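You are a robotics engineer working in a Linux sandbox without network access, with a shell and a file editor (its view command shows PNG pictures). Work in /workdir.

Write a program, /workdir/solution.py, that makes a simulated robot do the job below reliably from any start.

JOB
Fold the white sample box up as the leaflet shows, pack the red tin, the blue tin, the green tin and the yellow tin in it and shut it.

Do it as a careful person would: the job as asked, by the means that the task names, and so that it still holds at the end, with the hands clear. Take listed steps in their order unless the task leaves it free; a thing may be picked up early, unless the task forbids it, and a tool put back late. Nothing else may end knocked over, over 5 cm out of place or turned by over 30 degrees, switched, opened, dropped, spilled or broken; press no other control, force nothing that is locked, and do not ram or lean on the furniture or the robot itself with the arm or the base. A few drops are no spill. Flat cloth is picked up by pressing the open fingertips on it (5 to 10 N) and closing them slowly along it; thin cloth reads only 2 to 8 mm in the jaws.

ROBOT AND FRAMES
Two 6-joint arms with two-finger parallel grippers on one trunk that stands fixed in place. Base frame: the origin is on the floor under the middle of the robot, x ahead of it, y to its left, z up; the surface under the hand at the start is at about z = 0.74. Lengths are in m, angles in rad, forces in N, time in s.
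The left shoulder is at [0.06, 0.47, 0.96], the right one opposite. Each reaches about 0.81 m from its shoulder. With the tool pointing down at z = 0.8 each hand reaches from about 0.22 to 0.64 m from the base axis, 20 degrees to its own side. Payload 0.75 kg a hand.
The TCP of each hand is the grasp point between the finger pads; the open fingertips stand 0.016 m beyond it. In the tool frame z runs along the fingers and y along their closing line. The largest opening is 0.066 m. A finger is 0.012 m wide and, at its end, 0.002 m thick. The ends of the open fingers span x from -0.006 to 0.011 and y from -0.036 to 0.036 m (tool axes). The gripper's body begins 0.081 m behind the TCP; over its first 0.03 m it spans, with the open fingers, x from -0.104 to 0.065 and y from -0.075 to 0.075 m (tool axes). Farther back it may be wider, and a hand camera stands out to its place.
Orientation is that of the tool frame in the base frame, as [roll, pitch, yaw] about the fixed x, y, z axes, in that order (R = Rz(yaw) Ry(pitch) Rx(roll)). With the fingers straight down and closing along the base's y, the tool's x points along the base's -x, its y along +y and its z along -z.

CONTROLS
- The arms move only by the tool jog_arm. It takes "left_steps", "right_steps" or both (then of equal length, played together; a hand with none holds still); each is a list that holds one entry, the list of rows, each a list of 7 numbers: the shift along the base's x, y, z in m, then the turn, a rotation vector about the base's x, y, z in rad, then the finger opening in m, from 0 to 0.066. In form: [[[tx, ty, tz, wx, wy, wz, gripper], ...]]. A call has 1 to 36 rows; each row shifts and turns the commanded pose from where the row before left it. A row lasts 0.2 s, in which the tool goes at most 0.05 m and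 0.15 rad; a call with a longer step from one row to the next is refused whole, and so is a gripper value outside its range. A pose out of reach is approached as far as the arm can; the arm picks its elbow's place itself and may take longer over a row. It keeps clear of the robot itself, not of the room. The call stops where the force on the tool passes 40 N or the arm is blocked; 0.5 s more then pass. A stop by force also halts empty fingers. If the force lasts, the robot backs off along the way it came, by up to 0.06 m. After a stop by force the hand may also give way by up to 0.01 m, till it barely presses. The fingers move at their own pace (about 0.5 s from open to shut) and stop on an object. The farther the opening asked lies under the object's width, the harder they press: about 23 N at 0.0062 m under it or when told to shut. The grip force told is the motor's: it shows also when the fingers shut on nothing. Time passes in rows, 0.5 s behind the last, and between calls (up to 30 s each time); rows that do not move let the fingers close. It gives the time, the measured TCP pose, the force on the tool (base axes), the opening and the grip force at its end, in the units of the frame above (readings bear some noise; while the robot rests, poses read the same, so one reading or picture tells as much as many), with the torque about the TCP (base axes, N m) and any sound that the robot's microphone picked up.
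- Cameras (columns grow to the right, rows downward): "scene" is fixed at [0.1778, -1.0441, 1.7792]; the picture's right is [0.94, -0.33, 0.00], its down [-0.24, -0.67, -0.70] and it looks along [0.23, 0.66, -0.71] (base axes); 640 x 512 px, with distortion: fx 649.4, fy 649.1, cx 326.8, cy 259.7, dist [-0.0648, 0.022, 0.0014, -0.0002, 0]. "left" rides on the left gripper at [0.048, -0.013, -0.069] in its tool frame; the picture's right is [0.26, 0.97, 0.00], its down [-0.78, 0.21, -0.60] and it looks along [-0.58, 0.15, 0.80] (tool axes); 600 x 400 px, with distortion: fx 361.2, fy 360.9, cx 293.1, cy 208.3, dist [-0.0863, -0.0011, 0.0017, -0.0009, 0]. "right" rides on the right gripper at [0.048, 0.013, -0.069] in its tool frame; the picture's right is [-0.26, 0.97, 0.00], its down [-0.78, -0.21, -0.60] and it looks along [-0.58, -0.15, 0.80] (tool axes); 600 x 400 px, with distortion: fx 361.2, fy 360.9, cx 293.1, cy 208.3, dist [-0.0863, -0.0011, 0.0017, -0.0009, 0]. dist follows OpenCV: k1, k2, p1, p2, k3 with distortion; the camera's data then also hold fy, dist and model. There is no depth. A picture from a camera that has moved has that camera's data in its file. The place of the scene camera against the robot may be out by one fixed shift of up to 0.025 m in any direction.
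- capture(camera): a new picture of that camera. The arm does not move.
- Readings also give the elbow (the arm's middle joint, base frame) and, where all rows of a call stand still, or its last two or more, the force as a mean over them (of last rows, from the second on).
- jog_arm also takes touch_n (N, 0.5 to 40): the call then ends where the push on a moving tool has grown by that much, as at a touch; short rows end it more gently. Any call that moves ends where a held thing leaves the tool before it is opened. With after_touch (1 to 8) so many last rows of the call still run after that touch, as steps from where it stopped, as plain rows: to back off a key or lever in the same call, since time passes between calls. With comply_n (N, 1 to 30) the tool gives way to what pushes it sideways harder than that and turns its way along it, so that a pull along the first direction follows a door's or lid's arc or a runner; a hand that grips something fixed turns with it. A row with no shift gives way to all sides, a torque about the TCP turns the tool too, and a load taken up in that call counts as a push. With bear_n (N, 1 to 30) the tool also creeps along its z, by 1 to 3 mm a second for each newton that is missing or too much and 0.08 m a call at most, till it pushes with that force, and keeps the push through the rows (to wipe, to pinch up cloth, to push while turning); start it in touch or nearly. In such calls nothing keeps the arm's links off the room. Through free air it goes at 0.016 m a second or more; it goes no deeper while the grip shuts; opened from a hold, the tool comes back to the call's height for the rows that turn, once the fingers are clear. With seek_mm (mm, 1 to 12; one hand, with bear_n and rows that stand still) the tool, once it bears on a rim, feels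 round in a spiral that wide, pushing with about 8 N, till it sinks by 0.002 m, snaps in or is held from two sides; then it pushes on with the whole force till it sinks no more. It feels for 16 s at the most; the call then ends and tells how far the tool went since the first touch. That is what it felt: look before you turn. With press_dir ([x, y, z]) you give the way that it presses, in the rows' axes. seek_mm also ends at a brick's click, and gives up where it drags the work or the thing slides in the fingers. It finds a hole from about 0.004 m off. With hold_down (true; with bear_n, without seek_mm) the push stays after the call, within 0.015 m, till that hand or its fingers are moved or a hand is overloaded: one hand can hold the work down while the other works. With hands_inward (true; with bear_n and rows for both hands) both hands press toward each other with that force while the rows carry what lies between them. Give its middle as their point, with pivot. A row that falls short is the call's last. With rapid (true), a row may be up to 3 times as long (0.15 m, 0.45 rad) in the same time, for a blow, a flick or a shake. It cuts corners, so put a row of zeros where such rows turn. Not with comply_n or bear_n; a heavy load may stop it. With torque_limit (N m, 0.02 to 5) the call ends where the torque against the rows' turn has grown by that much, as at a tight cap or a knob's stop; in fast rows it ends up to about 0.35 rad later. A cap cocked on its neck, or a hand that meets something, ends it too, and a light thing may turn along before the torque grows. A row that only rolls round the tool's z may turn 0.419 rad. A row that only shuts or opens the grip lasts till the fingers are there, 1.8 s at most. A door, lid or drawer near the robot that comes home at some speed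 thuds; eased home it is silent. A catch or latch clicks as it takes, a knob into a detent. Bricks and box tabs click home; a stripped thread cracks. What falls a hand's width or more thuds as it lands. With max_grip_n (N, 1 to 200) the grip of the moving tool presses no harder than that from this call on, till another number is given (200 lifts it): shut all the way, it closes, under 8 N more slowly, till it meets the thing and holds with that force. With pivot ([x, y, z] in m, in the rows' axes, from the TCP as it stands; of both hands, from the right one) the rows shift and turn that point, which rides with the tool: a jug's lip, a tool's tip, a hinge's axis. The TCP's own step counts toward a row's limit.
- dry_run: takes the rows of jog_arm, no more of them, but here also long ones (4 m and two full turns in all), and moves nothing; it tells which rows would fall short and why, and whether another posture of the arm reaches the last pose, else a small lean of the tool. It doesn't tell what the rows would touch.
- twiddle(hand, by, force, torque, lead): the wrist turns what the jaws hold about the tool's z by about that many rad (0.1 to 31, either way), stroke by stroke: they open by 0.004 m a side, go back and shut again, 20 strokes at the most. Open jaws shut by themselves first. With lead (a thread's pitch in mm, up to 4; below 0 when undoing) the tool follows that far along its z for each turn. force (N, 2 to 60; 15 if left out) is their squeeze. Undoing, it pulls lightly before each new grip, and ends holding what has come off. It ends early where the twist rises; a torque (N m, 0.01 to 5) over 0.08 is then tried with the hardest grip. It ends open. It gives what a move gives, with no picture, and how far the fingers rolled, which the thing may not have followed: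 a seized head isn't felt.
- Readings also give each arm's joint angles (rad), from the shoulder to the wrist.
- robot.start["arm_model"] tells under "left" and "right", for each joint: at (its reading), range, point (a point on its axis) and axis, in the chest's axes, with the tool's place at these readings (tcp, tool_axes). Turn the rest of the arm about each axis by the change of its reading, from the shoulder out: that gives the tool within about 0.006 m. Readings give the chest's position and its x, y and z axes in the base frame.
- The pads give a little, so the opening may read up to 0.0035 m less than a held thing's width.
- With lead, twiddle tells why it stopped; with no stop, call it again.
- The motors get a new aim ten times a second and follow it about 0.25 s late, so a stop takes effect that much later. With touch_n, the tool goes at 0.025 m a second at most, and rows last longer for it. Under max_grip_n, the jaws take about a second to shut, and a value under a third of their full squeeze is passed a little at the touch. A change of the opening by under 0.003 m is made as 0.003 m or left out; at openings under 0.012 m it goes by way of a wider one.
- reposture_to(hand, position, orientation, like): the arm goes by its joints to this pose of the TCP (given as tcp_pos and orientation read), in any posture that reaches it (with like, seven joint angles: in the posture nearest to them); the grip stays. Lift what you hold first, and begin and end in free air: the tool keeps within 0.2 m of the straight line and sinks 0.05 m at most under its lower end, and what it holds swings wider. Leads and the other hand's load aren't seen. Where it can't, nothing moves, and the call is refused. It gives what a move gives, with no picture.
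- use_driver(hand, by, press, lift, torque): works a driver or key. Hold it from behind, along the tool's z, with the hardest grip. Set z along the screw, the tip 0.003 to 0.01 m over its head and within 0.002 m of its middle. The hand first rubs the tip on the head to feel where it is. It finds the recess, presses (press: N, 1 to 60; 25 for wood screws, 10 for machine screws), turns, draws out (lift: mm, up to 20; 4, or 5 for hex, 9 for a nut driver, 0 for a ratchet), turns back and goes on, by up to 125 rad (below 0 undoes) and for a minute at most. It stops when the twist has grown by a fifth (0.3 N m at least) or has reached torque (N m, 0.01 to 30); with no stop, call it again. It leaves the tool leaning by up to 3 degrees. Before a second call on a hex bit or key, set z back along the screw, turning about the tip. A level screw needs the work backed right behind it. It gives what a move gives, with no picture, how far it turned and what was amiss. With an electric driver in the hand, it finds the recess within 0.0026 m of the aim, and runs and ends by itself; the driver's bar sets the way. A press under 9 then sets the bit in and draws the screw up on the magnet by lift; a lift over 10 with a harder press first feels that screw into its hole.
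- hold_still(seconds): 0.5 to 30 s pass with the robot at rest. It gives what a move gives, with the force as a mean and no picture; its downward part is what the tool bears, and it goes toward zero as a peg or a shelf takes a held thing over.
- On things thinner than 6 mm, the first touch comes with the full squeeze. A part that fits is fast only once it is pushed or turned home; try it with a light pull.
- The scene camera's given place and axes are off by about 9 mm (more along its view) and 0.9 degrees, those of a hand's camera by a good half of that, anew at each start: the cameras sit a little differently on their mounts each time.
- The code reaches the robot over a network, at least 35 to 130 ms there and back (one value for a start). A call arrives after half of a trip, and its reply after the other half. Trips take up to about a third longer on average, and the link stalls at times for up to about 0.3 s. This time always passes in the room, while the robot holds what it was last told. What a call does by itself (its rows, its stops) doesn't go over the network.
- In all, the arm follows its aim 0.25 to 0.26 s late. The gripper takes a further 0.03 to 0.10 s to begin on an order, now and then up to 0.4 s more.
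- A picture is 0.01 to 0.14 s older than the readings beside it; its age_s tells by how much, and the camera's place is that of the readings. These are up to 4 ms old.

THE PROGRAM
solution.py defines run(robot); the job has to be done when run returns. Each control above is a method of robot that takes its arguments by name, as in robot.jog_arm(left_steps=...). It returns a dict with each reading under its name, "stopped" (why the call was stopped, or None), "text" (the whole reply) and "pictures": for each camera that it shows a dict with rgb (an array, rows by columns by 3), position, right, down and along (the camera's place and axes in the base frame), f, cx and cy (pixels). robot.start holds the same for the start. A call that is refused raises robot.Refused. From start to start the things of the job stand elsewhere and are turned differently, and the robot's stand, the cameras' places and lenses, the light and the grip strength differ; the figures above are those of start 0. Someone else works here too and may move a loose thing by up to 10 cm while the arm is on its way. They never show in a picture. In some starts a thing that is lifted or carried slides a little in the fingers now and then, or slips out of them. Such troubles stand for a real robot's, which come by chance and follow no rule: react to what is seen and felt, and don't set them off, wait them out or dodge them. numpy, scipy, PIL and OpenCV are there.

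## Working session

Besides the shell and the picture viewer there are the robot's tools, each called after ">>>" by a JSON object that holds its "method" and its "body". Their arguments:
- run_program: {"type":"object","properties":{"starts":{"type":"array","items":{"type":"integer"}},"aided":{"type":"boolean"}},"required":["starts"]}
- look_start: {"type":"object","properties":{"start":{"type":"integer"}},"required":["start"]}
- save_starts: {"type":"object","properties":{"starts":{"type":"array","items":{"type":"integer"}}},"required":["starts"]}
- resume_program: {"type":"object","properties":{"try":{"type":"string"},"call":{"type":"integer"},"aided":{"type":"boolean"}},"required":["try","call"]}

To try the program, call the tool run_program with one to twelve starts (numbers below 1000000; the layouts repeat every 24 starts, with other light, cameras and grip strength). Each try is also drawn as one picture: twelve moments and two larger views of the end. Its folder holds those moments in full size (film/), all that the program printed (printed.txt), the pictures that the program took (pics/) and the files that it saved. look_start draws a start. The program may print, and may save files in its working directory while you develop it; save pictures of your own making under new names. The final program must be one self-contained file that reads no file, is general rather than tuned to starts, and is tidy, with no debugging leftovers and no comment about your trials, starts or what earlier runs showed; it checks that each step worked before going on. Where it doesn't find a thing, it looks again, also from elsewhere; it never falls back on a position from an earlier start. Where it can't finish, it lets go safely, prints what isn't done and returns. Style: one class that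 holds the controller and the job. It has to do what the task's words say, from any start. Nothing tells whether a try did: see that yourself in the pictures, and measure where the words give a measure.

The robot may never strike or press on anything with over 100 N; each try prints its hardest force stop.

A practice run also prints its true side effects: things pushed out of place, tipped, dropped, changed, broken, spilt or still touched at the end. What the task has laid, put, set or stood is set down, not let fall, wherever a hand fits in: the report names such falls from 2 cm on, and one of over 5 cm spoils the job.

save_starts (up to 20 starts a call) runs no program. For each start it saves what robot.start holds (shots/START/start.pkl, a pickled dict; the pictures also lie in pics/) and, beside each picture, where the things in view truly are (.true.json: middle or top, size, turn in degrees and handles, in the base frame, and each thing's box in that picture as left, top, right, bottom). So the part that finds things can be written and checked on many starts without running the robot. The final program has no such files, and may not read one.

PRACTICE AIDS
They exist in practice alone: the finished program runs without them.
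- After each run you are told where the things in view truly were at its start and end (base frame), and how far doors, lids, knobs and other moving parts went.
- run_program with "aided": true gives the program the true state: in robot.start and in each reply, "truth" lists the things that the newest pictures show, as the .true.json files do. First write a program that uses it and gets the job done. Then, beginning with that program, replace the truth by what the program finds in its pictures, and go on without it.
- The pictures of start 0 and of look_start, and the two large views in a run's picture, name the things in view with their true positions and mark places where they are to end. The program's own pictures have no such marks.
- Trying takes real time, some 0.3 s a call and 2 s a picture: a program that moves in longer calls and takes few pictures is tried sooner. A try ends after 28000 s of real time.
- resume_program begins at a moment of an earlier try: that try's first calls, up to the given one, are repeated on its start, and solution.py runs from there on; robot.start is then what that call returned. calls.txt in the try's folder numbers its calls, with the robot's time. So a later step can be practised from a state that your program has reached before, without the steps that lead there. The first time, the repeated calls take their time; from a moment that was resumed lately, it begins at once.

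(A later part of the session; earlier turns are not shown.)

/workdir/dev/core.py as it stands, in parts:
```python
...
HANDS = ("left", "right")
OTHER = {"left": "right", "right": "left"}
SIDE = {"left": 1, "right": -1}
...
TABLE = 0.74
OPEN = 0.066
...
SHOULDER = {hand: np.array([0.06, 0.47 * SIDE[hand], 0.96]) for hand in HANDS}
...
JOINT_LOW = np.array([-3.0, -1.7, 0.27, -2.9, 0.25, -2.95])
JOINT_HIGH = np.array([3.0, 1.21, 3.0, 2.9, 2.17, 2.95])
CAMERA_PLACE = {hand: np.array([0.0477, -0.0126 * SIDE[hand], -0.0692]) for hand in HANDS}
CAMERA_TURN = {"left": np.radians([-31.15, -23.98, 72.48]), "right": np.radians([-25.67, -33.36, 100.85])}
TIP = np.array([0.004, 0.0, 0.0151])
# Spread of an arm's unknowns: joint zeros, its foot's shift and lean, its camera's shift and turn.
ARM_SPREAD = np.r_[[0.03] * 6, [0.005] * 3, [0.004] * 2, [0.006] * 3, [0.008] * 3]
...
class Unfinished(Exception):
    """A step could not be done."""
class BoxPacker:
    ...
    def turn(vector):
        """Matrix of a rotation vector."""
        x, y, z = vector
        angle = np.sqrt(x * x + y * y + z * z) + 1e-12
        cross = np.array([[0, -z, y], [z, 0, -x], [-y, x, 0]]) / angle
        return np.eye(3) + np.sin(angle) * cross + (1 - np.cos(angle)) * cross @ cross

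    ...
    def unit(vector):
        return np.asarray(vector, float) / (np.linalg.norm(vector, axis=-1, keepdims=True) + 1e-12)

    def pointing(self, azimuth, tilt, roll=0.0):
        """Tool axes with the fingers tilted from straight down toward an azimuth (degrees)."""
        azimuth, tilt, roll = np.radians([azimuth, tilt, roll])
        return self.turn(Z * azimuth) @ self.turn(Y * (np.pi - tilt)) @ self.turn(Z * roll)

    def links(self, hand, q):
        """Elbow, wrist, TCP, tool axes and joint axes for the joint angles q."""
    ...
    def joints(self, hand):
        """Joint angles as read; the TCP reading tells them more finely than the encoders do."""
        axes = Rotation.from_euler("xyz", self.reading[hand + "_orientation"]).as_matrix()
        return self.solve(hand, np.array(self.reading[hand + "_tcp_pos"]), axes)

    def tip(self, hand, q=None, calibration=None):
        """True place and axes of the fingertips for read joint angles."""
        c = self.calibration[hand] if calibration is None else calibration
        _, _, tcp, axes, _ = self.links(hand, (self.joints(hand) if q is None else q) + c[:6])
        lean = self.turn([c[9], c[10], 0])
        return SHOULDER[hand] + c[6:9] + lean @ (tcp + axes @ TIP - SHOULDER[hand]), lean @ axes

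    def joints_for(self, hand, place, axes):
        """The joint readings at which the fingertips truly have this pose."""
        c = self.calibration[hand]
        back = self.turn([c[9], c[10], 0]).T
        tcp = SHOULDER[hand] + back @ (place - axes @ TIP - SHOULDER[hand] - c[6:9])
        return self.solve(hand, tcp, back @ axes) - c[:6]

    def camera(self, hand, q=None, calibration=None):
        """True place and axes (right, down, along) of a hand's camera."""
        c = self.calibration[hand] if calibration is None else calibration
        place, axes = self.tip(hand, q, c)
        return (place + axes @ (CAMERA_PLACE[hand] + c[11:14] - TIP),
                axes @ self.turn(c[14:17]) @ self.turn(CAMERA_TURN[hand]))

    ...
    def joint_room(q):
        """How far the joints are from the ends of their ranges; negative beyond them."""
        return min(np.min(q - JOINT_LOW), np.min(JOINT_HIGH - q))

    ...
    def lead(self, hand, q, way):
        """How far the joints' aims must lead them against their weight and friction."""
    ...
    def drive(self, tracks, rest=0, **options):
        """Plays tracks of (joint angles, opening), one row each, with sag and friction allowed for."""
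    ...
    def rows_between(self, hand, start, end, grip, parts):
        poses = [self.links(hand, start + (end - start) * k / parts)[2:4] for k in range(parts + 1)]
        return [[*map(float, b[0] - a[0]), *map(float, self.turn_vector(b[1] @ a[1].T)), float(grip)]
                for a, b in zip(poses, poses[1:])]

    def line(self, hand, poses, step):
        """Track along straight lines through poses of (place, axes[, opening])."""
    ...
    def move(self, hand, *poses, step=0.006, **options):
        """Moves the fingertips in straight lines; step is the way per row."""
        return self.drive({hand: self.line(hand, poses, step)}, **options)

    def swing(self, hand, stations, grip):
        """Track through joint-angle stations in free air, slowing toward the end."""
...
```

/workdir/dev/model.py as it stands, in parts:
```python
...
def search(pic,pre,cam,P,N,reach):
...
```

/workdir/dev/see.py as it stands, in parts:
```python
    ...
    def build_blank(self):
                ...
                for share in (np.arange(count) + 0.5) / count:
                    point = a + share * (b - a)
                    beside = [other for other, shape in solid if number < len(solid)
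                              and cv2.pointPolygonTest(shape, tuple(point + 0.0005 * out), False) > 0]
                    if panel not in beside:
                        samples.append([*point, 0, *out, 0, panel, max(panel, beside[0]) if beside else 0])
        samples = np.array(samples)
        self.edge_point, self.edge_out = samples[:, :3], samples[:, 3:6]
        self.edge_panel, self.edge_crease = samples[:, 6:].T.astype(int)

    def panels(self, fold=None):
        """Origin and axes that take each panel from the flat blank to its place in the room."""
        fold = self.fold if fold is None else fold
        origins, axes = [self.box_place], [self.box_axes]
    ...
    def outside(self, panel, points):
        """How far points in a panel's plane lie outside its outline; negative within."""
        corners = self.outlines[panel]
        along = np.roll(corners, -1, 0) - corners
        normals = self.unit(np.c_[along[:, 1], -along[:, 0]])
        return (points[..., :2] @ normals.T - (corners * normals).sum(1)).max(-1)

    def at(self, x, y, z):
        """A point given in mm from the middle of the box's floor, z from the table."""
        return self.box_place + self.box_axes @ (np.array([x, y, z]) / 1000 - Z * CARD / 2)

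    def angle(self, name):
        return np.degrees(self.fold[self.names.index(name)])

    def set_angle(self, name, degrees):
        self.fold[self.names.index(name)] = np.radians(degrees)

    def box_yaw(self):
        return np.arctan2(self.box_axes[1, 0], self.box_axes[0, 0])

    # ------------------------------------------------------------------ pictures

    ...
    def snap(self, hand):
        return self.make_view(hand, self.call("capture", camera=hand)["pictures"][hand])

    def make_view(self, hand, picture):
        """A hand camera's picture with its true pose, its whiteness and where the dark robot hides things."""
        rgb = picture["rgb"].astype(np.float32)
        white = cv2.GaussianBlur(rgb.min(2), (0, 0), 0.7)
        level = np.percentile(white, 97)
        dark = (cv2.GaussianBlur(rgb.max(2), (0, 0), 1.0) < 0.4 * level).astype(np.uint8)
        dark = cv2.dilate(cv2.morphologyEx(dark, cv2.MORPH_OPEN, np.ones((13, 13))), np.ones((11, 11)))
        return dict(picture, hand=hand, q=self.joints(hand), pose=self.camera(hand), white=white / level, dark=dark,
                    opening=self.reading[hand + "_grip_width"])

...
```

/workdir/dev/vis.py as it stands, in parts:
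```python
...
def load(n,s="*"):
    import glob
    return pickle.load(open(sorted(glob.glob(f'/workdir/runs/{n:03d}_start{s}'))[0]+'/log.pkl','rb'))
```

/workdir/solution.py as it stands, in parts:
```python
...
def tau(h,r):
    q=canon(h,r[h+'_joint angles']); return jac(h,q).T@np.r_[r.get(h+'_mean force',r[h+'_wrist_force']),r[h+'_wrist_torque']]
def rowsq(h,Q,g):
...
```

View /workdir/v/a.png

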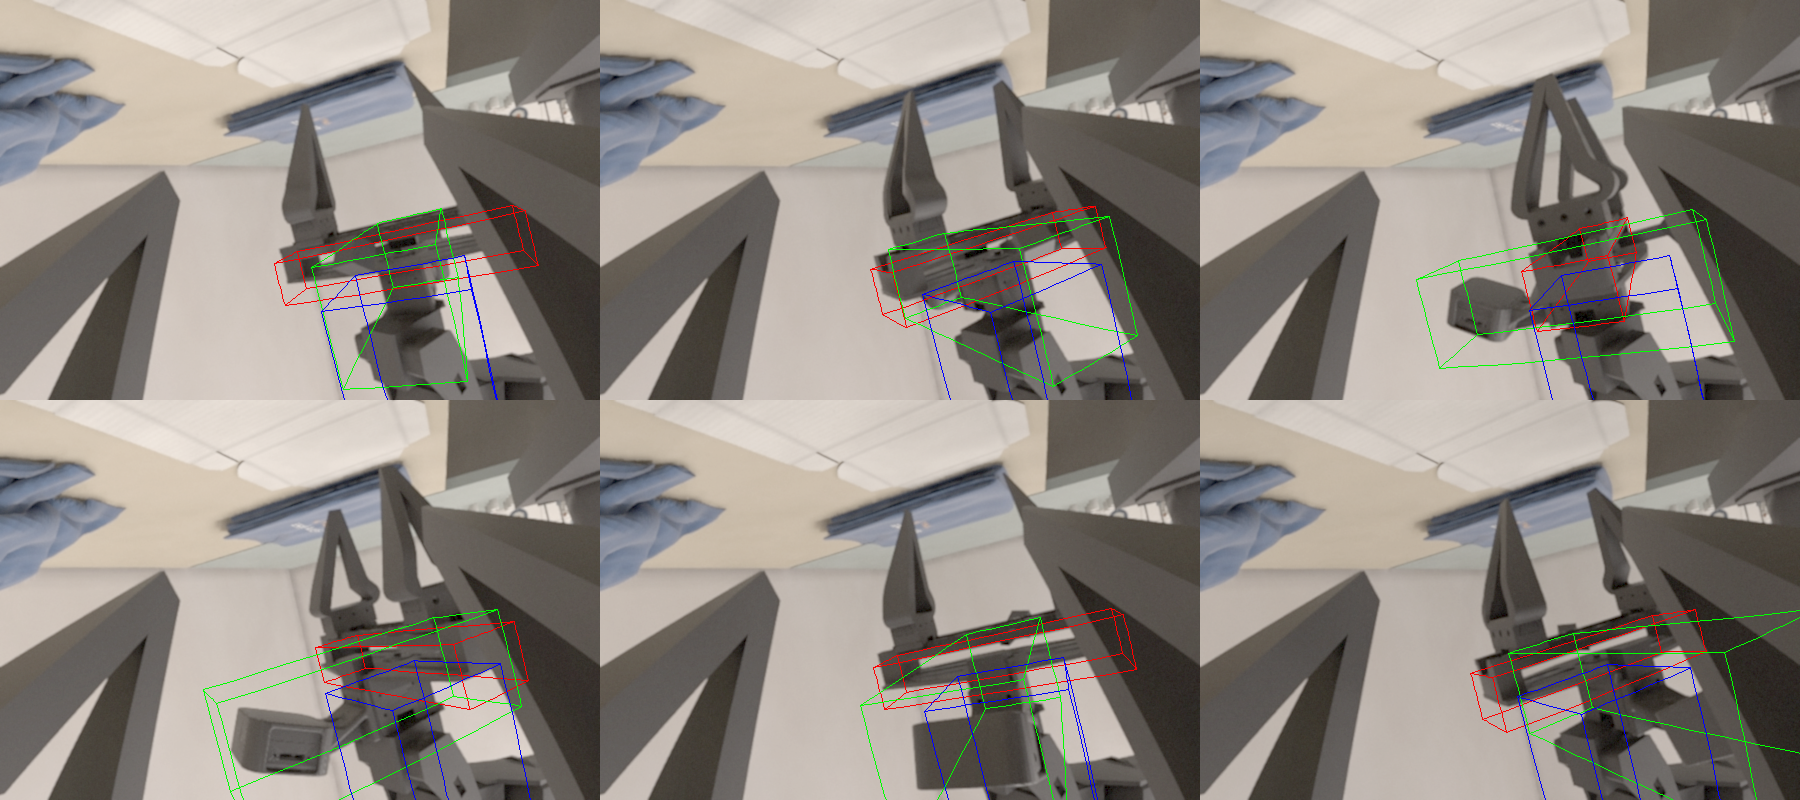

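```bash
cd /workdir/dev; python3 - <<'EOF'
s=open('core.py').read()
s=s.replace('''# Spread of an arm's unknowns''','''# The hand's body as blocks (middle, half size) from the fingertips: rail, camera bar and wrist.
BODY = np.array([[[-0.002, 0, -0.105], [0.018, 0.072, 0.017]],
                 [[-0.025, 0, -0.122], [0.087, 0.024, 0.03]],
                 [[-0.004, 0, -0.185], [0.033, 0.036, 0.065]]])
# Spread of an arm's unknowns''')
open('core.py','w').write(s)
EOF
cat > plan.py <<'EOF'

    # ------------------------------------------------------------------ keeping clear

    def hand_distance(self, points, pose, opening):
        """Least distances of points from a hand's fingers and from its body."""
        local = (points - pose[0]) @ pose[1]
        x, y, back = np.abs(local[:, 0]), np.abs(local[:, 1]) - opening / 2, -local[:, 2]
        fingers = np.max([-back, back - 0.09, 0.936 * (x - 0.005 - 0.377 * back), x - 0.03,
                          0.92 * (y - 0.002 - 0.42 * back), y - 0.028, -y], axis=0)
        beyond = np.abs(local[:, None] - BODY[:, 0]) - BODY[:, 1]
        body = np.linalg.norm(np.maximum(beyond, 0), axis=2) + np.minimum(beyond.max(2), 0)
        return fingers.min(), body.min()

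    @staticmethod
    def hand_points(pose, opening):
        """Points spread over a hand's fingers and over its body."""
        fingers = [[a * (0.005 + 0.377 * back), b * (opening / 2 + 0.002 + 0.4 * back), -back]
                   for back in (0, 0.02, 0.04, 0.065) for a in (-1, 1) for b in (-1, 1)]
        grid = np.stack(np.meshgrid(np.linspace(-1, 1, 5), np.linspace(-1, 1, 5), (-1, 0, 1)), -1).reshape(-1, 1, 3)
        body = (BODY[:, 0] + grid * BODY[:, 1]).reshape(-1, 3)
        return pose[0] + fingers @ pose[1].T, pose[0] + body @ pose[1].T

    def card_points(self, fold=None, skip=()):
        """Points on the box's edges and faces, but for the panels to skip."""
        origins, axes = self.panels(fold)
        keep = ~np.isin(self.card_panel, [self.names.index(name) for name in skip])
        panel = self.card_panel[keep]
        return origins[panel] + np.einsum("nij,nj->ni", axes[panel], self.card_point[keep])

    def arm_gap(self, q, grip):
        """Distance between the two arms, for joint angles and openings by hand."""
        poses = {hand: self.tip(hand, q[hand]) for hand in HANDS}
        forearms = {hand: np.linspace(*self.links(hand, q[hand])[:2], 9) for hand in HANDS}
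        gaps = [np.linalg.norm(forearms["left"][:, None] - forearms["right"], axis=2).min() - 0.08]
        for hand, other in OTHER.items():
            points = np.vstack(self.hand_points(poses[other], grip[other]))
            gaps += [*self.hand_distance(points, poses[hand], grip[hand]),
                     min(self.hand_distance(forearms[other], poses[hand], grip[hand])) - 0.04]
        return min(gaps)

    def room_gap(self, points):
        """Distance of points from the table with the low things on it, the robot's stand and the leaflet."""
        x, y, z = points.T
        return min((z - TABLE).min(), np.maximum(x - 0.17, z - 0.84).min(),
                   np.max([0.68 - x, y + 0.17, z - 1.01], axis=0).min())

    def free_gap(self, hand, q, grip, card):
        """How far a hand that is on its way stays from all else."""
        pose = self.tip(hand, q)
        other = OTHER[hand]
        return min(*self.hand_distance(card, pose, grip), self.room_gap(np.vstack(self.hand_points(pose, grip))),
                   self.arm_gap({hand: q, other: self.joints(other)}, {hand: grip, other: self.grip[other]}) - 0.005)

    def route(self, hand, end, grip):
        """Joint-angle stations of a free way to the joint angles end."""
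        start, card, wide = self.goal[hand], self.card_points(), max(grip, self.grip[hand])

        def raised(q, height, back):
            place, axes = self.tip(hand, q)
            place = place - back * self.unit((place - SHOULDER[hand]) * [1, 1, 0]) + max(height - place[2], 0) * Z
            return np.clip(self.joints_for(hand, place, axes), JOINT_LOW, JOINT_HIGH)

        enough = min(0.025, *(self.free_gap(hand, q, wide, card) - 0.003 for q in (start, end)))
        best = (-np.inf, None)
        for height, back in ((0.82, 0), (0.87, 0), (0.87, 0.08), (0.93, 0), (0.93, 0.16), (1.0, 0.05), (1.02, 0.2)):
            stations = [raised(start, height, 0), raised(start, height, back), raised(end, height, back),
                        raised(end, height, 0), end]
            gap = min(self.free_gap(hand, q, wide, card) for a, b in zip([start] + stations, stations)
                      for q in np.linspace(a, b, int(np.abs((b - a) * [3, 3, 2, 1, 1, 0.7]).max() / 0.1) + 2)[1:])
            if gap > best[0]:
                best = (gap, stations)
            if gap >= enough:
                break
        if best[0] < min(enough, 0.003):
            raise Unfinished(f"no free way for the {hand} hand")
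        return [b for a, b in zip([start] + best[1], best[1]) if np.abs(b - a).max() > 1e-4] or [end]

    def travel(self, hand, place, axes, grip=None):
        """Takes a hand through free air to a pose."""
        grip = self.grip[hand] if grip is None else grip
        end = self.joints_for(hand, place, axes)
        if self.joint_room(end) < -0.02:
            raise Unfinished(f"a place is out of the {hand} hand's reach")
        if not self.drive({hand: self.swing(hand, self.route(hand, end, grip), grip)}, rest=1):
            raise Unfinished(f"the {hand} hand was stopped on its way")

    def park(self, hand):
        self.travel(hand, np.array([0.33, 0.4 * SIDE[hand], 1.0]), self.pointing(-15 * SIDE[hand], 10), OPEN)

    def take_over(self, hand):
        """Sets the arm's aim to where it stands, so that the aim is known."""
        q = np.clip(self.joints(hand), JOINT_LOW, JOINT_HIGH)
        aim = q + self.lead(hand, q, np.zeros(6))
        _, _, tcp, axes, _ = self.links(hand, aim)
        self.call("reposture_to", hand=hand, position=tcp.tolist(), like=self.reading[hand + "_joint angles"],
                  orientation=Rotation.from_matrix(axes).as_euler("xyz").tolist())
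        self.goal[hand], self.aim[hand] = q, aim
EOF
python3 - <<'EOF'
s=open('/workdir/dev/see.py').read()
s=s.replace('''        self.edge_panel, self.edge_crease = samples[:, 6:].T.astype(int)
''','''        self.edge_panel, self.edge_crease = samples[:, 6:].T.astype(int)
        grid = np.stack(np.meshgrid(np.arange(-0.12, 0.13, 0.015), np.arange(-0.155, 0.3, 0.015), 0), -1).reshape(-1, 3)
        owner, inside = np.nonzero([self.outside(panel, grid) < 0 for panel in range(len(self.names))])
        self.card_point, self.card_panel = np.r_[self.edge_point, grid[inside]], np.r_[self.edge_panel, owner]
''')
open('/workdir/dev/see.py','w').write(s)
EOF
cat > job.py <<'EOF'

    # ------------------------------------------------------------------ getting ready

    def viewpoint(self, hand, target, axes, distance):
        """Place of the fingertips at which the camera has a target in the free part of its picture."""
        ray = self.turn(CAMERA_TURN[hand]) @ self.unit([0, -0.18, 1])
        return target - axes @ (CAMERA_PLACE[hand] - TIP + distance * ray)

    def look_for_blank(self):
        for hand, target in (("left", (0.42, 0.06)), ("right", (0.42, 0.0)), ("left", (0.36, 0.2)),
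                             ("right", (0.4, -0.15)), ("left", (0.55, 0.1))):
            axes = self.pointing(-50 * SIDE[hand], 35)
            self.travel(hand, self.viewpoint(hand, np.array([*target, TABLE]), axes, 0.38), axes)
            found = self.sight_blank(self.snap(hand))
            if found and hand == "left":
                return
            self.park(hand)
            if found:
                return
        raise Unfinished("the flat box was not found")

    def survey_poses(self, hand, count, seed):
        """Poses, as unlike one another as can be, from which the camera sees much of the blank."""
        random = np.random.default_rng(seed)
        card, poses = self.card_points(), []
        for _ in range(4000):
            azimuth, tilt, roll, distance = random.uniform([-90, -5, -180, 0.2], [90, 45, 180, 0.29])
            axes = self.pointing(azimuth - 50 * SIDE[hand], tilt, roll)
            place = self.viewpoint(hand, self.at(0, random.uniform(-50, 110), 0), axes, distance)
            q = self.joints_for(hand, place, axes)
            if (self.joint_room(q) > 0.12 and place[2] > 0.83 and self.camera(hand, q)[1][2] @ [0, -0.18, 1] < -0.7
                    and self.free_gap(hand, q, OPEN, card) > 0.05):
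                poses.append((place, axes, q))
            if len(poses) == 120:
                break
        chosen = poses[:1]
        while 0 < len(chosen) < count:
            chosen.append(max(poses, key=lambda a: min(np.linalg.norm((a[2] - b[2]) * [3, 2, 1, 1, 1, 0.5])
                                                       for b in chosen)))
        return sorted(chosen, key=lambda pose: pose[2][5])

    def survey(self):
        """Finds the blank and, from many views of it, where the hands truly are."""
        for attempt in range(3):
            self.look_for_blank()
            views = []
            for hand in HANDS:
                for place, axes, _ in self.survey_poses(hand, 8, attempt):
                    self.travel(hand, place, axes)
                    view, box = self.snap(hand), (self.box_place, self.box_axes)
                    if self.sight_blank(view):
                        views.append(view)
                    self.box_place, self.box_axes = box
                self.park(hand)
            while min(sum(view["hand"] == hand for view in views) for hand in HANDS) >= 5:
                shares = self.calibrate(views)
                if min(shares) > 0.85:
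                    return
                del views[int(np.argmin(shares))]
        raise Unfinished("the arms could not be calibrated on the flat box")

    def get_ready(self):
        for hand in HANDS:
            self.take_over(hand)
        for hand in sorted(HANDS, key=lambda hand: -SIDE[hand] * self.tip(hand)[0][1]):
            self.park(hand)
        self.survey()
EOF
cat > devtail.py <<'EOF'


import pickle, copy, time, traceback, base64, zlib
np.set_printoptions(suppress=True, linewidth=200, precision=4)
def rd(v,n=0): 
    a=np.round(np.asarray(v,float),n); return (a.astype(int) if n==0 else a).tolist()
NOSTATE=('robot','log','states','names','parents','creases','outlines','carries','edge_point','edge_out','edge_panel','edge_crease','card_point','card_panel','notes')
TN={'left side':'side left','right side':'side right','left front ear':'front ear left','right front ear':'front ear right','left back ear':'back ear left','right back ear':'back ear right','front wall':'front','wall top':'rim','inner wall':'inner','back wall':'back','lid':'lid','left lid wing':'wing left','right lid wing':'wing right','tuck flap':'flap','lid flap':'flap'}
SHORT={'side left':'sL','side right':'sR','front ear left':'feL','front ear right':'feR','back ear left':'beL','back ear right':'beR','wing left':'wL','wing right':'wR'}
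class Dev(BoxPacker):
    def __init__(s,robot):
        s.log={}; s.states={}; s.n=0; s.notes=[]; s.tr={}
        if STATE:
            st=pickle.loads(zlib.decompress(base64.b64decode(STATE)))
            class R: start=st['reading']
            super().__init__(R); s.robot=robot; s.__dict__.update(st)
            if 'left_tcp_pos' in robot.start:
                d=max(np.abs(np.array(robot.start[h+'_tcp_pos'])-s.reading[h+'_tcp_pos']).max() for h in HANDS)
                if d>0.0005: print('resume differs',d)
                s.reading=robot.start
        else: super().__init__(robot)
        s.log[s.n]=('start',{},dict(robot.start)); s.eat(robot.start)
    def eat(s,r):
        for t in r.get('truth',[]): s.tr[t['name'].replace('white sample box ','')]=dict(t,n=s.n)
    def keep(s):
        st={k:v for k,v in s.__dict__.items() if k not in NOSTATE}
        st['reading']={k:v for k,v in s.reading.items() if k not in('pictures','arm_model','text')}
        s.states[s.n]=copy.deepcopy(st)
    def mark(s,name):
        s.keep(); print(f'== {name} @{s.n} t={s.reading["time_s"]:.0f}')
    def note(s,*a): s.notes.append(f'{s.n}: '+' '.join(map(str,a)))
    def call(s,name,**k):
        r=super().call(name,**k); s.n+=1; s.log[s.n]=(name,k,dict(r)); s.eat(r); s.keep()
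        for key in r:
            if 'reach' in key: print(s.n,key,r[key])
        if r['stopped']: print(s.n,'STOP',r['stopped'])
        for key in r:
            if 'sound' in key or 'heard' in key: print(s.n,key,r[key])
        return r
    def scene(s): s.call('capture',camera='scene')
    def inbox(s,p): return (p-s.box_place)@s.box_axes*1000+[0,0,1.5]
    def truth(s):
        b=s.tr.get('white sample box')
        if not b: return ''
        return f"box {rd(np.array(b['centre'])*1000)} y{b['yaw']:.0f} t{b['tilt']:.0f} "+' '.join(f"{SHORT.get(TN.get(k,k),TN.get(k,k))}{'' if t['n']==s.n else '?'}={t['now']:.0f}" for k,t in s.tr.items() if 'now' in t and abs(t['now'])>=1)
    def tell(s,name='',*hands):
        print(s.n,name,*[f"{h[0]}{rd(s.inbox(s.tip(h)[0]),1)} e{rd((s.tip(h)[0]-s.tip(h,s.goal[h])[0])@s.box_axes*1000,1)}" for h in hands],s.truth())
    def use_truth(s):
        for k,t in s.tr.items():
            if k in TN: s.set_angle(TN[k],t['now'])
    def sight_blank(s,v):
        r=super().sight_blank(v); s.note('sight',r,len(v.get('marks',[[]])[0])); return r
    def calibrate(s,views):
        r=super().calibrate(views); s.note('calib',rd(r,2))
        for h in HANDS: s.note(h,rd(np.degrees(s.calibration[h][:6]),1),rd(s.calibration[h][6:]*1000,1))
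        return r
    def save(s):
        pickle.dump(s.log,open('log.pkl','wb')); pickle.dump(s.states,open('states.pkl','wb')); open('notes.txt','w').write('\n'.join(s.notes)+'\n')
def run(robot):
    s=Dev(robot)
    try: exp(s)
    except Exception: print(traceback.format_exc()[-900:])
    finally: s.mark('end'); s.save()
EOF
cat > build.py <<'EOF'
import sys,glob,pickle,base64,zlib,os
D=os.path.dirname(os.path.abspath(__file__))+'/'
PARTS=['core.py','plan.py','see.py','job.py']
def source(): return ''.join(open(D+p).read() for p in PARTS)
def rundir(run,start='*'): return sorted(glob.glob(f'/workdir/runs/{int(run):03d}_start{start}'))[0]
if __name__=='__main__':
    state=''
    if len(sys.argv)>2:
        st=pickle.load(open(rundir(sys.argv[2],sys.argv[3])+'/states.pkl','rb'))[int(sys.argv[4])]
        state=base64.b64encode(zlib.compress(pickle.dumps(st))).decode()
    src=source()+open(D+'devtail.py').read()+open(D+sys.argv[1]+'.py').read()+f'STATE={state!r}\n'
    compile(src,'solution.py','exec'); open('/workdir/solution.py','w').write(src)
EOF
cat > x1.py <<'EOF'
def exp(s):
    s.get_ready(); s.mark('ready'); print(s.box_place,np.degrees(s.box_yaw()),s.truth())
    for h,pts in(('left',[(0,50),(-60,60),(60,40)]),('right',[(0,-50),(-110,-30),(60,-60)])):
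        for x,y in pts:
            A=s.pointing(-50*SIDE[h],25)
            s.travel(h,s.at(x,y,40),A,0); s.tell('over',h)
            s.move(h,(s.at(x,y,12),A)); s.tell('12',h)
            out=[]
            for z in(8,5,3,1,-2,-6,-12,-6,0,4,8,14):
                s.move(h,(s.at(x,y,z),A),step=0.003); out.append(rd(s.inbox(s.tip(h)[0])[2],1))
            print(out); s.tell('14',h)
        s.park(h)
EOF
cat > fake.py <<'EOF'
"""dry test of an experiment with an ideal robot (no pictures)"""
import sys,pickle,numpy as np
from scipy.spatial.transform import Rotation as Ro
G={}; exec(compile(open('/workdir/solution.py').read(),'/workdir/solution.py','exec'),G)
class Fake:
    class Refused(Exception): pass
    def __init__(s): s.start={} if G['STATE'] else pickle.load(open('/workdir/shots/%s/start.pkl'%(sys.argv[1:] or ['7'])[0],'rb')); s.t=0
    def reply(s):
        r={'stopped':None,'text':'','time_s':s.t}
        for h in G['HANDS']:
            _,_,p,A,_=s.d.links(h,s.d.goal[h]); r[h+'_tcp_pos']=p; r[h+'_orientation']=Ro.from_matrix(A).as_euler('xyz'); r[h+'_grip_width']=s.d.grip[h]; r[h+'_joint angles']=[0]*7
            r[h+'_wrist_force']=[0,0,0]
            if s.d.joint_room(s.d.goal[h])<0: print('   !! joint room',h,s.d.goal[h])
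        gap=s.d.arm_gap(s.d.goal,s.d.grip)
        if gap<0.01: print('   !! arm gap',round(gap,3))
        return r
    def jog_arm(s,**k): s.t+=0.6+0.2*len((k.get('left_steps') or k.get('right_steps'))[0]); return s.reply()
    def reposture_to(s,**k): return s.reply()
    def hold_still(s,**k): return s.reply()
    def capture(s,camera): return {'stopped':None,'pictures':PICS}
PICS=pickle.load(open('/workdir/shots/7/start.pkl','rb'))['pictures']
f=Fake(); d=G['Dev'](f); f.d=d
if not G['STATE']:
    def sight(v): d.box_place=np.array([.433,.072,.7415]); return True
    G['Dev'].sight_blank=lambda s,v:sight(v); G['Dev'].calibrate=lambda s,v:[1]
G['exp'](d)
EOF
cd /workdir; python3 dev/build.py x1 && time python3 dev/fake.py | cut -c1-150 | head -20
```

```text
Traceback (most recent call last):
  File "/workdir/dev/fake.py", line 26, in <module>
    G['exp'](d)
    ~~~~~~~~^^^
  File "/workdir/solution.py", line 776, in exp
    s.get_ready(); s.mark('ready'); print(s.box_place,np.degrees(s.box_yaw()),s.truth())
    ~~~~~~~~~~~^^
  File "/workdir/solution.py", line 711, in get_ready
    self.survey()
    ~~~~~~~~~~~^^
  File "/workdir/solution.py", line 689, in survey
    self.look_for_blank()
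    ~~~~~~~~~~~~~~~~~~~^^
  File "/workdir/solution.py", line 657, in look_for_blank
    self.travel(hand, self.viewpoint(hand, np.array([*target, TABLE]), axes, 0.38), axes)
    ~~~~~~~~~~~^^^^^^^^^^^^^^^^^^^^^^^^^^^^^^^^^^^^^^^^^^^^^^^^^^^^^^^^^^^^^^^^^^^^^^^^^^
  File "/workdir/solution.py", line 332, in travel
    raise Unfinished(f"a place is out of the {hand} hand's reach")
Unfinished: a place is out of the left hand's reach

real	0m0.670s
user	0m0.726s
sys	0m0.056s
```

```bash
cd /workdir; sed -i 's/axes = self.pointing(-50 \* SIDE\[hand\], 35)/axes = self.pointing(-50 * SIDE[hand], 0)/' dev/job.py; python3 dev/build.py x1 && time python3 dev/fake.py | cut -c1-150 | head -20
```

```text
== ready @42 t=98
[0.433  0.072  0.7415] 0.0 
43 over l[-0.0, 50.0, 40.0] e[-0.0, 0.0, 0.0] 
44 12 l[-0.0, 50.0, 12.0] e[-0.0, 0.0, 0.0] 
[8.0, 5.0, 3.0, 1.0, -2.0, -6.0, -12.0, -6.0, -0.0, 4.0, 8.0, 14.0]
56 14 l[-0.0, 50.0, 14.0] e[-0.0, 0.0, 0.0] 
57 over l[-60.0, 60.0, 40.0] e[-0.0, 0.0, 0.0] 
   !! joint room left [-0.8124  0.5123  2.0078 -0.137   0.1876  0.1892]
58 12 l[-60.0, 60.0, 12.0] e[-0.0, 0.0, -0.0] 
   !! joint room left [-0.8124  0.5232  2.0072 -0.1449  0.1773  0.1973]
   !! joint room left [-0.8124  0.5315  2.0067 -0.1514  0.1697  0.2039]
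   !! joint room left [-0.8124  0.5371  2.0062 -0.156   0.1646  0.2086]
   !! joint room left [-0.8124  0.5427  2.0057 -0.1609  0.1596  0.2136]
   !! joint room left [-0.8124  0.5511  2.0049 -0.1688  0.1521  0.2216]
   !! joint room left [-0.8124  0.5623  2.0037 -0.1806  0.1423  0.2334]
   !! joint room left [-0.8124  0.5793  2.0015 -0.2013  0.1277  0.2543]
   !! joint room left [-0.8124  0.5623  2.0037 -0.1806  0.1423  0.2334]
   !! joint room left [-0.8124  0.5455  2.0055 -0.1635  0.1571  0.2161]
   !! joint room left [-0.8124  0.5343  2.0064 -0.1537  0.1671  0.2062]
   !! joint room left [-0.8124  0.5232  2.0072 -0.1449  0.1773  0.1973]
real	0m2.979s
user	0m3.010s
sys	0m0.078s
```

```bash
cd /workdir; sed -i 's/A=s.pointing(-50\*SIDE\[h\],25)/A=s.pointing(-50*SIDE[h],12)/' dev/x1.py; python3 dev/build.py x1 && python3 dev/fake.py | grep -c '!!'
```

```text
0
Traceback (most recent call last):
  File "/workdir/dev/fake.py", line 26, in <module>
    G['exp'](d)
    ~~~~~~~~^^^
  File "/workdir/solution.py", line 780, in exp
    s.travel(h,s.at(x,y,40),A,0); s.tell('over',h)
    ~~~~~~~~^^^^^^^^^^^^^^^^^^^^
  File "/workdir/solution.py", line 332, in travel
    raise Unfinished(f"a place is out of the {hand} hand's reach")
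Unfinished: a place is out of the right hand's reach
```

>>> {"method": "run_program", "body": {"starts": [7], "aided": true}}

```text
start 7: the program ran to its end; ended at 184 s after 112 calls; force stops 0; side effects: none; picture: runs/007_start7/film.png
truly, at the start (base frame, m): white sample box middle [0.433, 0.072, 0.741], turned 1.0 degrees; red tin middle [0.402, -0.24, 0.754], turned -100.0 degrees; white sample box inside top [0.433, 0.074, 0.743], turned 1.0 degrees; blue tin middle [0.479, -0.237, 0.754], turned -91.0 degrees; green tin middle [0.557, -0.234, 0.754], turned -82.0 degrees; yellow tin middle [0.635, -0.231, 0.754], turned -73.0 degrees; white sample box left side middle [0.321, 0.07, 0.741], turned to 0.0 degrees (shut 90.0, open 0.0); tin carrier middle [0.518, -0.235, 0.743], turned -88.0 degrees; green cloth middle [0.51, -0.414, 0.758], its own corners [[0.488, -0.306, 0.741], [0.493, -0.423, 0.745], [0.501, -0.579, 0.741], [0.6, -0.346, 0.741]], 38% lying open; white sample box left front ear middle [0.324, -0.032, 0.741], turned to -0.0 degrees (shut 90.0, open 0.0); white sample box left back ear middle [0.32, 0.17, 0.741], turned to 0.0 degrees (shut 90.0, open 0.0); white sample box front wall middle [0.435, -0.029, 0.741], turned to -0.0 degrees (shut 90.0, open 0.0); white sample box wall top middle [0.436, -0.052, 0.741], turned to -0.0 degrees (shut 90.0, open 0.0); white sample box back wall middle [0.43, 0.174, 0.741], turned to -0.0 degrees (shut 90.0, open 0.0); white sample box inner wall middle [0.436, -0.074, 0.741], turned to -0.0 degrees (shut 90.0, open 0.0); white sample box right side middle [0.544, 0.075, 0.741], turned to 0.0 degrees (shut 90.0, open 0.0)
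truly, at the end (base frame, m): white sample box middle [0.439, 0.07, 0.742], turned 1.0 degrees; red tin middle [0.402, -0.24, 0.754], turned -100.0 degrees; white sample box inside top [0.439, 0.072, 0.743], turned 1.0 degrees; blue tin middle [0.479, -0.237, 0.754], turned -91.0 degrees; green tin middle [0.557, -0.234, 0.754], turned -82.0 degrees; yellow tin middle [0.635, -0.231, 0.754], turned -73.0 degrees; white sample box left side middle [0.328, 0.068, 0.742], turned to -0.0 degrees (shut 90.0, open 0.0); white sample box left front ear middle [0.33, -0.034, 0.742], turned to 0.1 degrees (shut 90.0, open 0.0); white sample box left back ear middle [0.326, 0.169, 0.742], turned to 0.3 degrees (shut 90.0, open 0.0); white sample box front wall middle [0.441, -0.031, 0.742], turned to 0.0 degrees (shut 90.0, open 0.0); white sample box wall top middle [0.441, -0.054, 0.742], turned to 0.0 degrees (shut 90.0, open 0.0); white sample box inner wall middle [0.442, -0.076, 0.742], turned to 0.0 degrees (shut 90.0, open 0.0); white sample box back wall middle [0.437, 0.172, 0.742], turned to -0.0 degrees (shut 90.0, open 0.0); white sample box right side middle [0.55, 0.072, 0.742], turned to 0.0 degrees (shut 90.0, open 0.0); white sample box left lid wing middle [0.334, 0.268, 0.742], turned to 0.0 degrees (shut 90.0, open 0.0); white sample box right front ear middle [0.552, -0.03, 0.742], turned to 0.0 degrees (shut 90.0, open 0.0)
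truly, parts that move: white sample box left side turns from 90 (shut) to 0 (open) degrees: 0 at the start, 0 to 0 on the way, -0 at the end; white sample box left front ear turns from 90 (shut) to 0 (open) degrees: -0 at the start, -0 to 0.1 on the way, 0.1 at the end; white sample box left back ear turns from 90 (shut) to 0 (open) degrees: 0 at the start, 0 to 0.3 on the way, 0.3 at the end; white sample box front wall turns from 90 (shut) to 0 (open) degrees: -0 at the start, -0 to -0 on the way, 0 at the end; white sample box wall top turns from 90 (shut) to 0 (open) degrees: -0 at the start, -0 to -0 on the way, 0 at the end; white sample box back wall turns from 90 (shut) to 0 (open) degrees: -0 at the start, -0 to 0.1 on the way, -0 at the end; white sample box inner wall turns from 90 (shut) to 0 (open) degrees: -0 at the start, -0 to -0 on the way, 0 at the end; white sample box right side turns from 90 (shut) to 0 (open) degrees: 0 at the start, 0 to 0 on the way, 0 at the end
== ready @41 t=98
[0.4358 0.0697 0.7415] 0.8264309844790696 box [433, 72, 741] y1 t0 
42 over l[0.0, 49.7, 39.7] e[0.0, -0.3, -0.3] box [433, 72, 741] y1 t0 
43 12 l[-0.3, 49.1, 11.6] e[-0.3, -0.9, -0.4] box [433, 72, 741] y1 t0 
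[7.2, 4.2, 3.8, 3.7, 3.7, 3.7, 3.6, 3.6, 3.6, 3.5, 5.4, 11.4]
55 14 l[-1.2, 49.6, 11.4] e[-1.2, -0.4, -2.6] box [434, 70, 742] y1 t0 
56 over l[-59.3, 58.4, 39.0] e[0.7, -1.6, -1.0] box [434, 70, 742] y1 t0 
57 12 l[-60.6, 59.0, 11.8] e[-0.6, -1.0, -0.2] box [434, 70, 742] y1 t0 
[7.5, 4.5, 3.8, 3.7, 3.9, 3.9, 3.8, 3.7, 3.8, 4.0, 6.1, 11.8]
69 14 l[-61.2, 59.3, 11.8] e[-1.2, -0.7, -2.2] box [436, 68, 742] y1 t0 
70 over l[58.8, 40.2, 37.5] e[-1.2, 0.2, -2.5] box [436, 68, 742] y1 t0 
71 12 l[60.7, 40.2, 12.3] e[0.7, 0.2, 0.3] box [436, 68, 742] y1 t0 
[6.9, 3.8, 3.7, 3.4, 3.2, 3.5, 3.4, 3.7, 3.4, 3.3, 4.8, 10.5]
83 14 l[58.7, 42.0, 10.5] e[-1.3, 2.0, -3.5] box [437, 67, 742] y1 t0 
85 over r[0.3, -50.0, 40.7] e[0.3, -0.0, 0.7] box [437, 67, 742] y1 t0 
86 12 r[-0.3, -50.2, 13.2] e[-0.3, -0.2, 1.2] box [437, 67, 742] y1 t0 
[9.4, 5.2, 4.5, 3.6, 3.6, 3.5, 3.5, 3.9, 3.9, 4.0, 6.6, 13.2]
98 14 r[-1.6, -50.7, 13.2] e[-1.6, -0.7, -0.8] box [438, 68, 742] y1 t0 
99 over r[-111.0, -29.2, 42.1] e[-1.0, 0.8, 2.1] box [438, 68, 742] y1 t0 
100 12 r[-111.1, -29.7, 13.8] e[-1.1, 0.3, 1.8] box [438, 68, 742] y1 t0 
[9.6, 5.4, 4.2, 4.1, 4.1, 4.3, 4.1, 4.5, 4.5, 4.2, 6.3, 12.1]
112 14 r[-111.9, -31.3, 12.1] e[-1.9, -1.3, -1.9] box [439, 70, 742] y1 t0 
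Traceback (most recent call last):
  File "solution.py", line 772, in run
    try: exp(s)
         ~~~^^^
  File "solution.py", line 780, in exp
    s.travel(h,s.at(x,y,40),A,0); s.tell('over',h)
    ~~~~~~~~^^^^^^^^^^^^^^^^^^^^
  File "solution.py", line 332, in travel
    raise Unfinished(f"a place is out of the {hand} hand's reach")
<run_path>.Unfinished: a place is out of the right hand's reach

== end @112 t=184
```

```bash
cd /workdir; python3 - <<'EOF'
s=open('dev/see.py').read()
s=s.replace('''    def angle(self, name):''','''    def folded(self, angles):
        """The creases' angles with those of some panels, given by name in degrees, replaced."""
        fold = self.fold.copy()
        for name, degrees in angles.items():
            fold[self.names.index(name)] = np.radians(degrees)
        return fold

    def on(self, name, point, degrees=None):
        """Where a point of a panel, in mm as on the flat blank, lies with the panel folded so far."""
        origins, axes = self.panels(self.folded({} if degrees is None else {name: degrees}))
        panel = self.names.index(name)
        return origins[panel] + axes[panel] @ np.array(point) / 1000

    def angle(self, name):''')
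open('dev/see.py','w').write(s)
EOF
cat > dev/x2.py <<'EOF'
def exp(s):
    A=s.pointing(-75,25,60)
    s.travel('left',s.at(-30,50,30),A,0); s.move('left',(s.at(-30,50,-10),A)); s.tell('hold','left')
    h='right'; B=s.pointing(0,45,-90)
    s.travel(h,s.at(-140,-10,25),B,0); s.move(h,(s.at(-140,-10,0),B)); s.tell('down',h); s.snap(h); s.scene()
    for x in(-135,-131,-128,-125,-122):
        s.move(h,(s.at(x,-10,0),B),step=0.002); s.tell(f'x{x}',h)
    for a in(5,10,15,20,30,45):
        s.move(h,(s.on('side left',(-122,-10,-1),a),B),step=0.002); s.tell(f'a{a}',h)
    s.snap(h); s.scene()
    s.move(h,(s.at(-150,-10,20),B)); s.tell('off',h); s.snap(h); s.scene()
EOF
python3 dev/build.py x2 7 7 41 && python3 dev/fake.py | grep -v 'box \[' | head
```

```text
   !! arm gap 0.01
   !! arm gap 0.009
```

```bash
cd /workdir; sed -i 's/s.at(-30,50,/s.at(-10,60,/g' dev/x2.py; python3 dev/build.py x2 7 7 41 && python3 dev/fake.py | grep -v 'box \[' | head
```

```text
(no output)
```

>>> {"method": "resume_program", "body": {"try": "007_start7", "call": 41, "aided": true}}

```text
start 7: the program ran to its end; ended at 110 s after 3 calls; force stops 0; side effects: sample box is still touched; picture: runs/008_start7/film.png
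truly, at the start (base frame, m): white sample box middle [0.433, 0.072, 0.741], turned 1.0 degrees; red tin middle [0.402, -0.24, 0.754], turned -100.0 degrees; white sample box inside top [0.433, 0.074, 0.743], turned 1.0 degrees; blue tin middle [0.479, -0.237, 0.754], turned -91.0 degrees; green tin middle [0.557, -0.234, 0.754], turned -82.0 degrees; yellow tin middle [0.635, -0.231, 0.754], turned -73.0 degrees; white sample box left side middle [0.321, 0.07, 0.741], turned to 0.0 degrees (shut 90.0, open 0.0); tin carrier middle [0.518, -0.235, 0.743], turned -88.0 degrees; green cloth middle [0.51, -0.414, 0.758], its own corners [[0.488, -0.306, 0.741], [0.493, -0.423, 0.745], [0.501, -0.579, 0.741], [0.6, -0.346, 0.741]], 38% lying open; white sample box left front ear middle [0.324, -0.032, 0.741], turned to -0.0 degrees (shut 90.0, open 0.0); white sample box left back ear middle [0.32, 0.17, 0.741], turned to 0.0 degrees (shut 90.0, open 0.0); white sample box front wall middle [0.435, -0.029, 0.741], turned to -0.0 degrees (shut 90.0, open 0.0); white sample box wall top middle [0.436, -0.052, 0.741], turned to -0.0 degrees (shut 90.0, open 0.0); white sample box back wall middle [0.43, 0.174, 0.741], turned to -0.0 degrees (shut 90.0, open 0.0); white sample box inner wall middle [0.436, -0.074, 0.741], turned to -0.0 degrees (shut 90.0, open 0.0); white sample box right side middle [0.544, 0.075, 0.741], turned to 0.0 degrees (shut 90.0, open 0.0)
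truly, at the end (base frame, m): white sample box middle [0.438, 0.066, 0.741], turned 1.0 degrees; red tin middle [0.402, -0.24, 0.754], turned -100.0 degrees; white sample box inside top [0.438, 0.068, 0.743], turned 1.0 degrees; blue tin middle [0.479, -0.237, 0.754], turned -91.0 degrees; green tin middle [0.557, -0.234, 0.754], turned -82.0 degrees; yellow tin middle [0.635, -0.231, 0.754], turned -73.0 degrees; white sample box back wall middle [0.435, 0.167, 0.742], turned to 0.0 degrees (shut 90.0, open 0.0); white sample box left side middle [0.327, 0.064, 0.742], turned to 0.0 degrees (shut 90.0, open 0.0); white sample box left back ear middle [0.325, 0.164, 0.742], turned to 0.0 degrees (shut 90.0, open 0.0); white sample box right back ear middle [0.546, 0.169, 0.742], turned to 0.0 degrees (shut 90.0, open 0.0); white sample box lid middle [0.433, 0.263, 0.742], turned to -0.0 degrees (shut 90.0, open 0.0); white sample box right side middle [0.549, 0.069, 0.742], turned to 0.0 degrees (shut 90.0, open 0.0); white sample box left front ear middle [0.329, -0.039, 0.742], turned to 0.0 degrees (shut 90.0, open 0.0); white sample box left lid wing middle [0.332, 0.264, 0.742], turned to 0.0 degrees (shut 90.0, open 0.0); white sample box front wall middle [0.44, -0.035, 0.742], turned to 0.0 degrees (shut 90.0, open 0.0); white sample box right lid wing middle [0.535, 0.268, 0.742], turned to 0.0 degrees (shut 90.0, open 0.0)
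truly, parts that move: white sample box left side turns from 90 (shut) to 0 (open) degrees: 0 at the start, 0 to 0 on the way, 0 at the end; white sample box left front ear turns from 90 (shut) to 0 (open) degrees: -0 at the start, -0 to -0 on the way, 0 at the end; white sample box left back ear turns from 90 (shut) to 0 (open) degrees: 0 at the start, 0 to 0 on the way, 0 at the end; white sample box front wall turns from 90 (shut) to 0 (open) degrees: -0 at the start, -0 to -0 on the way, 0 at the end; white sample box wall top turns from 90 (shut) to 0 (open) degrees: -0 at the start, -0 to -0 on the way, -0 at the end; white sample box back wall turns from 90 (shut) to 0 (open) degrees: -0 at the start, -0 to -0 on the way, 0 at the end; white sample box inner wall turns from 90 (shut) to 0 (open) degrees: -0 at the start, -0 to -0 on the way, -0 at the end; white sample box right side turns from 90 (shut) to 0 (open) degrees: 0 at the start, 0 to 0 on the way, 0 at the end
43 hold l[-5.3, 54.0, 3.7] e[4.7, -6.0, 13.7] box [437, 67, 741] y1 t0 
44 right hand out of reach, approached as far as the arm can row 17 (row 17: the arm would meet the robot's body; short by 0.024 m and 0.0 rad)
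Traceback (most recent call last):
  File "solution.py", line 785, in run
    try: exp(s)
         ~~~^^^
  File "solution.py", line 792, in exp
    s.travel(h,s.at(-140,-10,25),B,0); s.move(h,(s.at(-140,-10,0),B)); s.tell('down',h); s.snap(h); s.scene()
    ~~~~~~~~^^^^^^^^^^^^^^^^^^^^^^^^^
  File "solution.py", line 334, in travel
    raise Unfinished(f"the {hand} hand was stopped on its way")
<run_path>.Unfinished: the right hand was stopped on its way

== end @44 t=110
```

```bash
cd /workdir; cat runs/008_start7/calls.txt | tail -4; cat > dev/x3.py <<'EOF'
def dry(s,h,poses,step=0.005):
    tr=s.line(h,poses,step)[:36]; rows=[]; a=s.aim[h]
    for q,g in tr: rows+=s.rows_between(h,a,q,g,1); a=q
    r=s.robot.dry_run(**{h+'_steps':[rows]})
    return r,tr
def exp(s):
    import re
    h='right'
    for az,tilt,roll,y,z in((0,45,-90,0.05,0.765),(0,45,0,0.05,0.765),(0,45,-90,-0.1,0.785),(0,30,-90,0.05,0.765),(45,45,-90,0.05,0.765),(60,10,0,0.05,0.765),(0,45,-90,0.05,0.83)):
        B=s.pointing(az,tilt,roll); s.travel(h,np.array([0.37,y,z]),B,0)
        r,tr=dry(s,h,[(np.array([0.12,y,z]),B)],0.007)
        m=re.search(r'row (\d+)',r['text'])
        if az==0 and roll==0: print(r['text'][:400],list(r))
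        if m: q=tr[int(m.group(1))-1][0]; e,w,t,_,_=s.links(h,q); print(az,tilt,roll,'wrist',w,'tcp',t,'elbow',e)
    s.park(h)
    for roll in(0,60):
        A=s.pointing(-75,15,roll); s.travel('left',np.array([0.4,0.12,0.78]),A,0)
        for az,tilt,roll in((80,15,0),(80,15,90),(90,45,90),(90,45,0)):
            B=s.pointing(az,tilt,roll); s.travel(h,np.array([0.4,-0.08,0.78]),B,0)
            r,tr=dry(s,h,[(np.array([0.4,0.12,0.78]),B)],0.006)
            m=re.search(r'row (\d+)(.{0,50})',r['text'])
            if m: q=tr[int(m.group(1))-1][0]; print(az,tilt,roll,'tip',s.tip(h,q)[0],'gap',s.arm_gap({'left':s.goal['left'],h:q},s.grip),m.group(2))
            else: print(az,tilt,roll,'free')
    s.park('left')
    B=s.pointing(40,10,0); p=np.array([0.36,-0.15,0.74]); s.travel(h,p+0.03*Z,B,0); s.move(h,(p,B))
    def step(dq):
        a=s.aim[h]; s.aim[h]=a+dq; r=s.call('jog_arm',right_steps=[s.rows_between(h,a,a+dq,0,2)+[[0]*7]*5])
        q=s.joints(h); e,w,t,_,ax=s.links(h,q); P=np.array([SHOULDER[h]]*2+[e,w,w,w]); F=np.array(r['right_mean force'])
        print(rd(np.degrees(s.aim[h]-q),2),rd(F,1),rd(np.cross(ax,t-P)@F+ax@r['right_wrist_torque'],2),rd((s.tip(h)[0]-p)*1000,1))
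    step(np.zeros(6))
    for k in range(3): step(np.array([0,.012,.008,0,0,0]))
    for j in(0,2,4):
        for d in(0.012,0.012,-0.036,-0.012,0.024): step(np.eye(6)[j]*d)
    s.move(h,(p+0.03*Z,B))
EOF
python3 dev/build.py x3 7 7 41
```

```text
41 98.3 s jog_arm
42 103.6 s jog_arm
43 105.5 s jog_arm
44 109.6 s jog_arm
```

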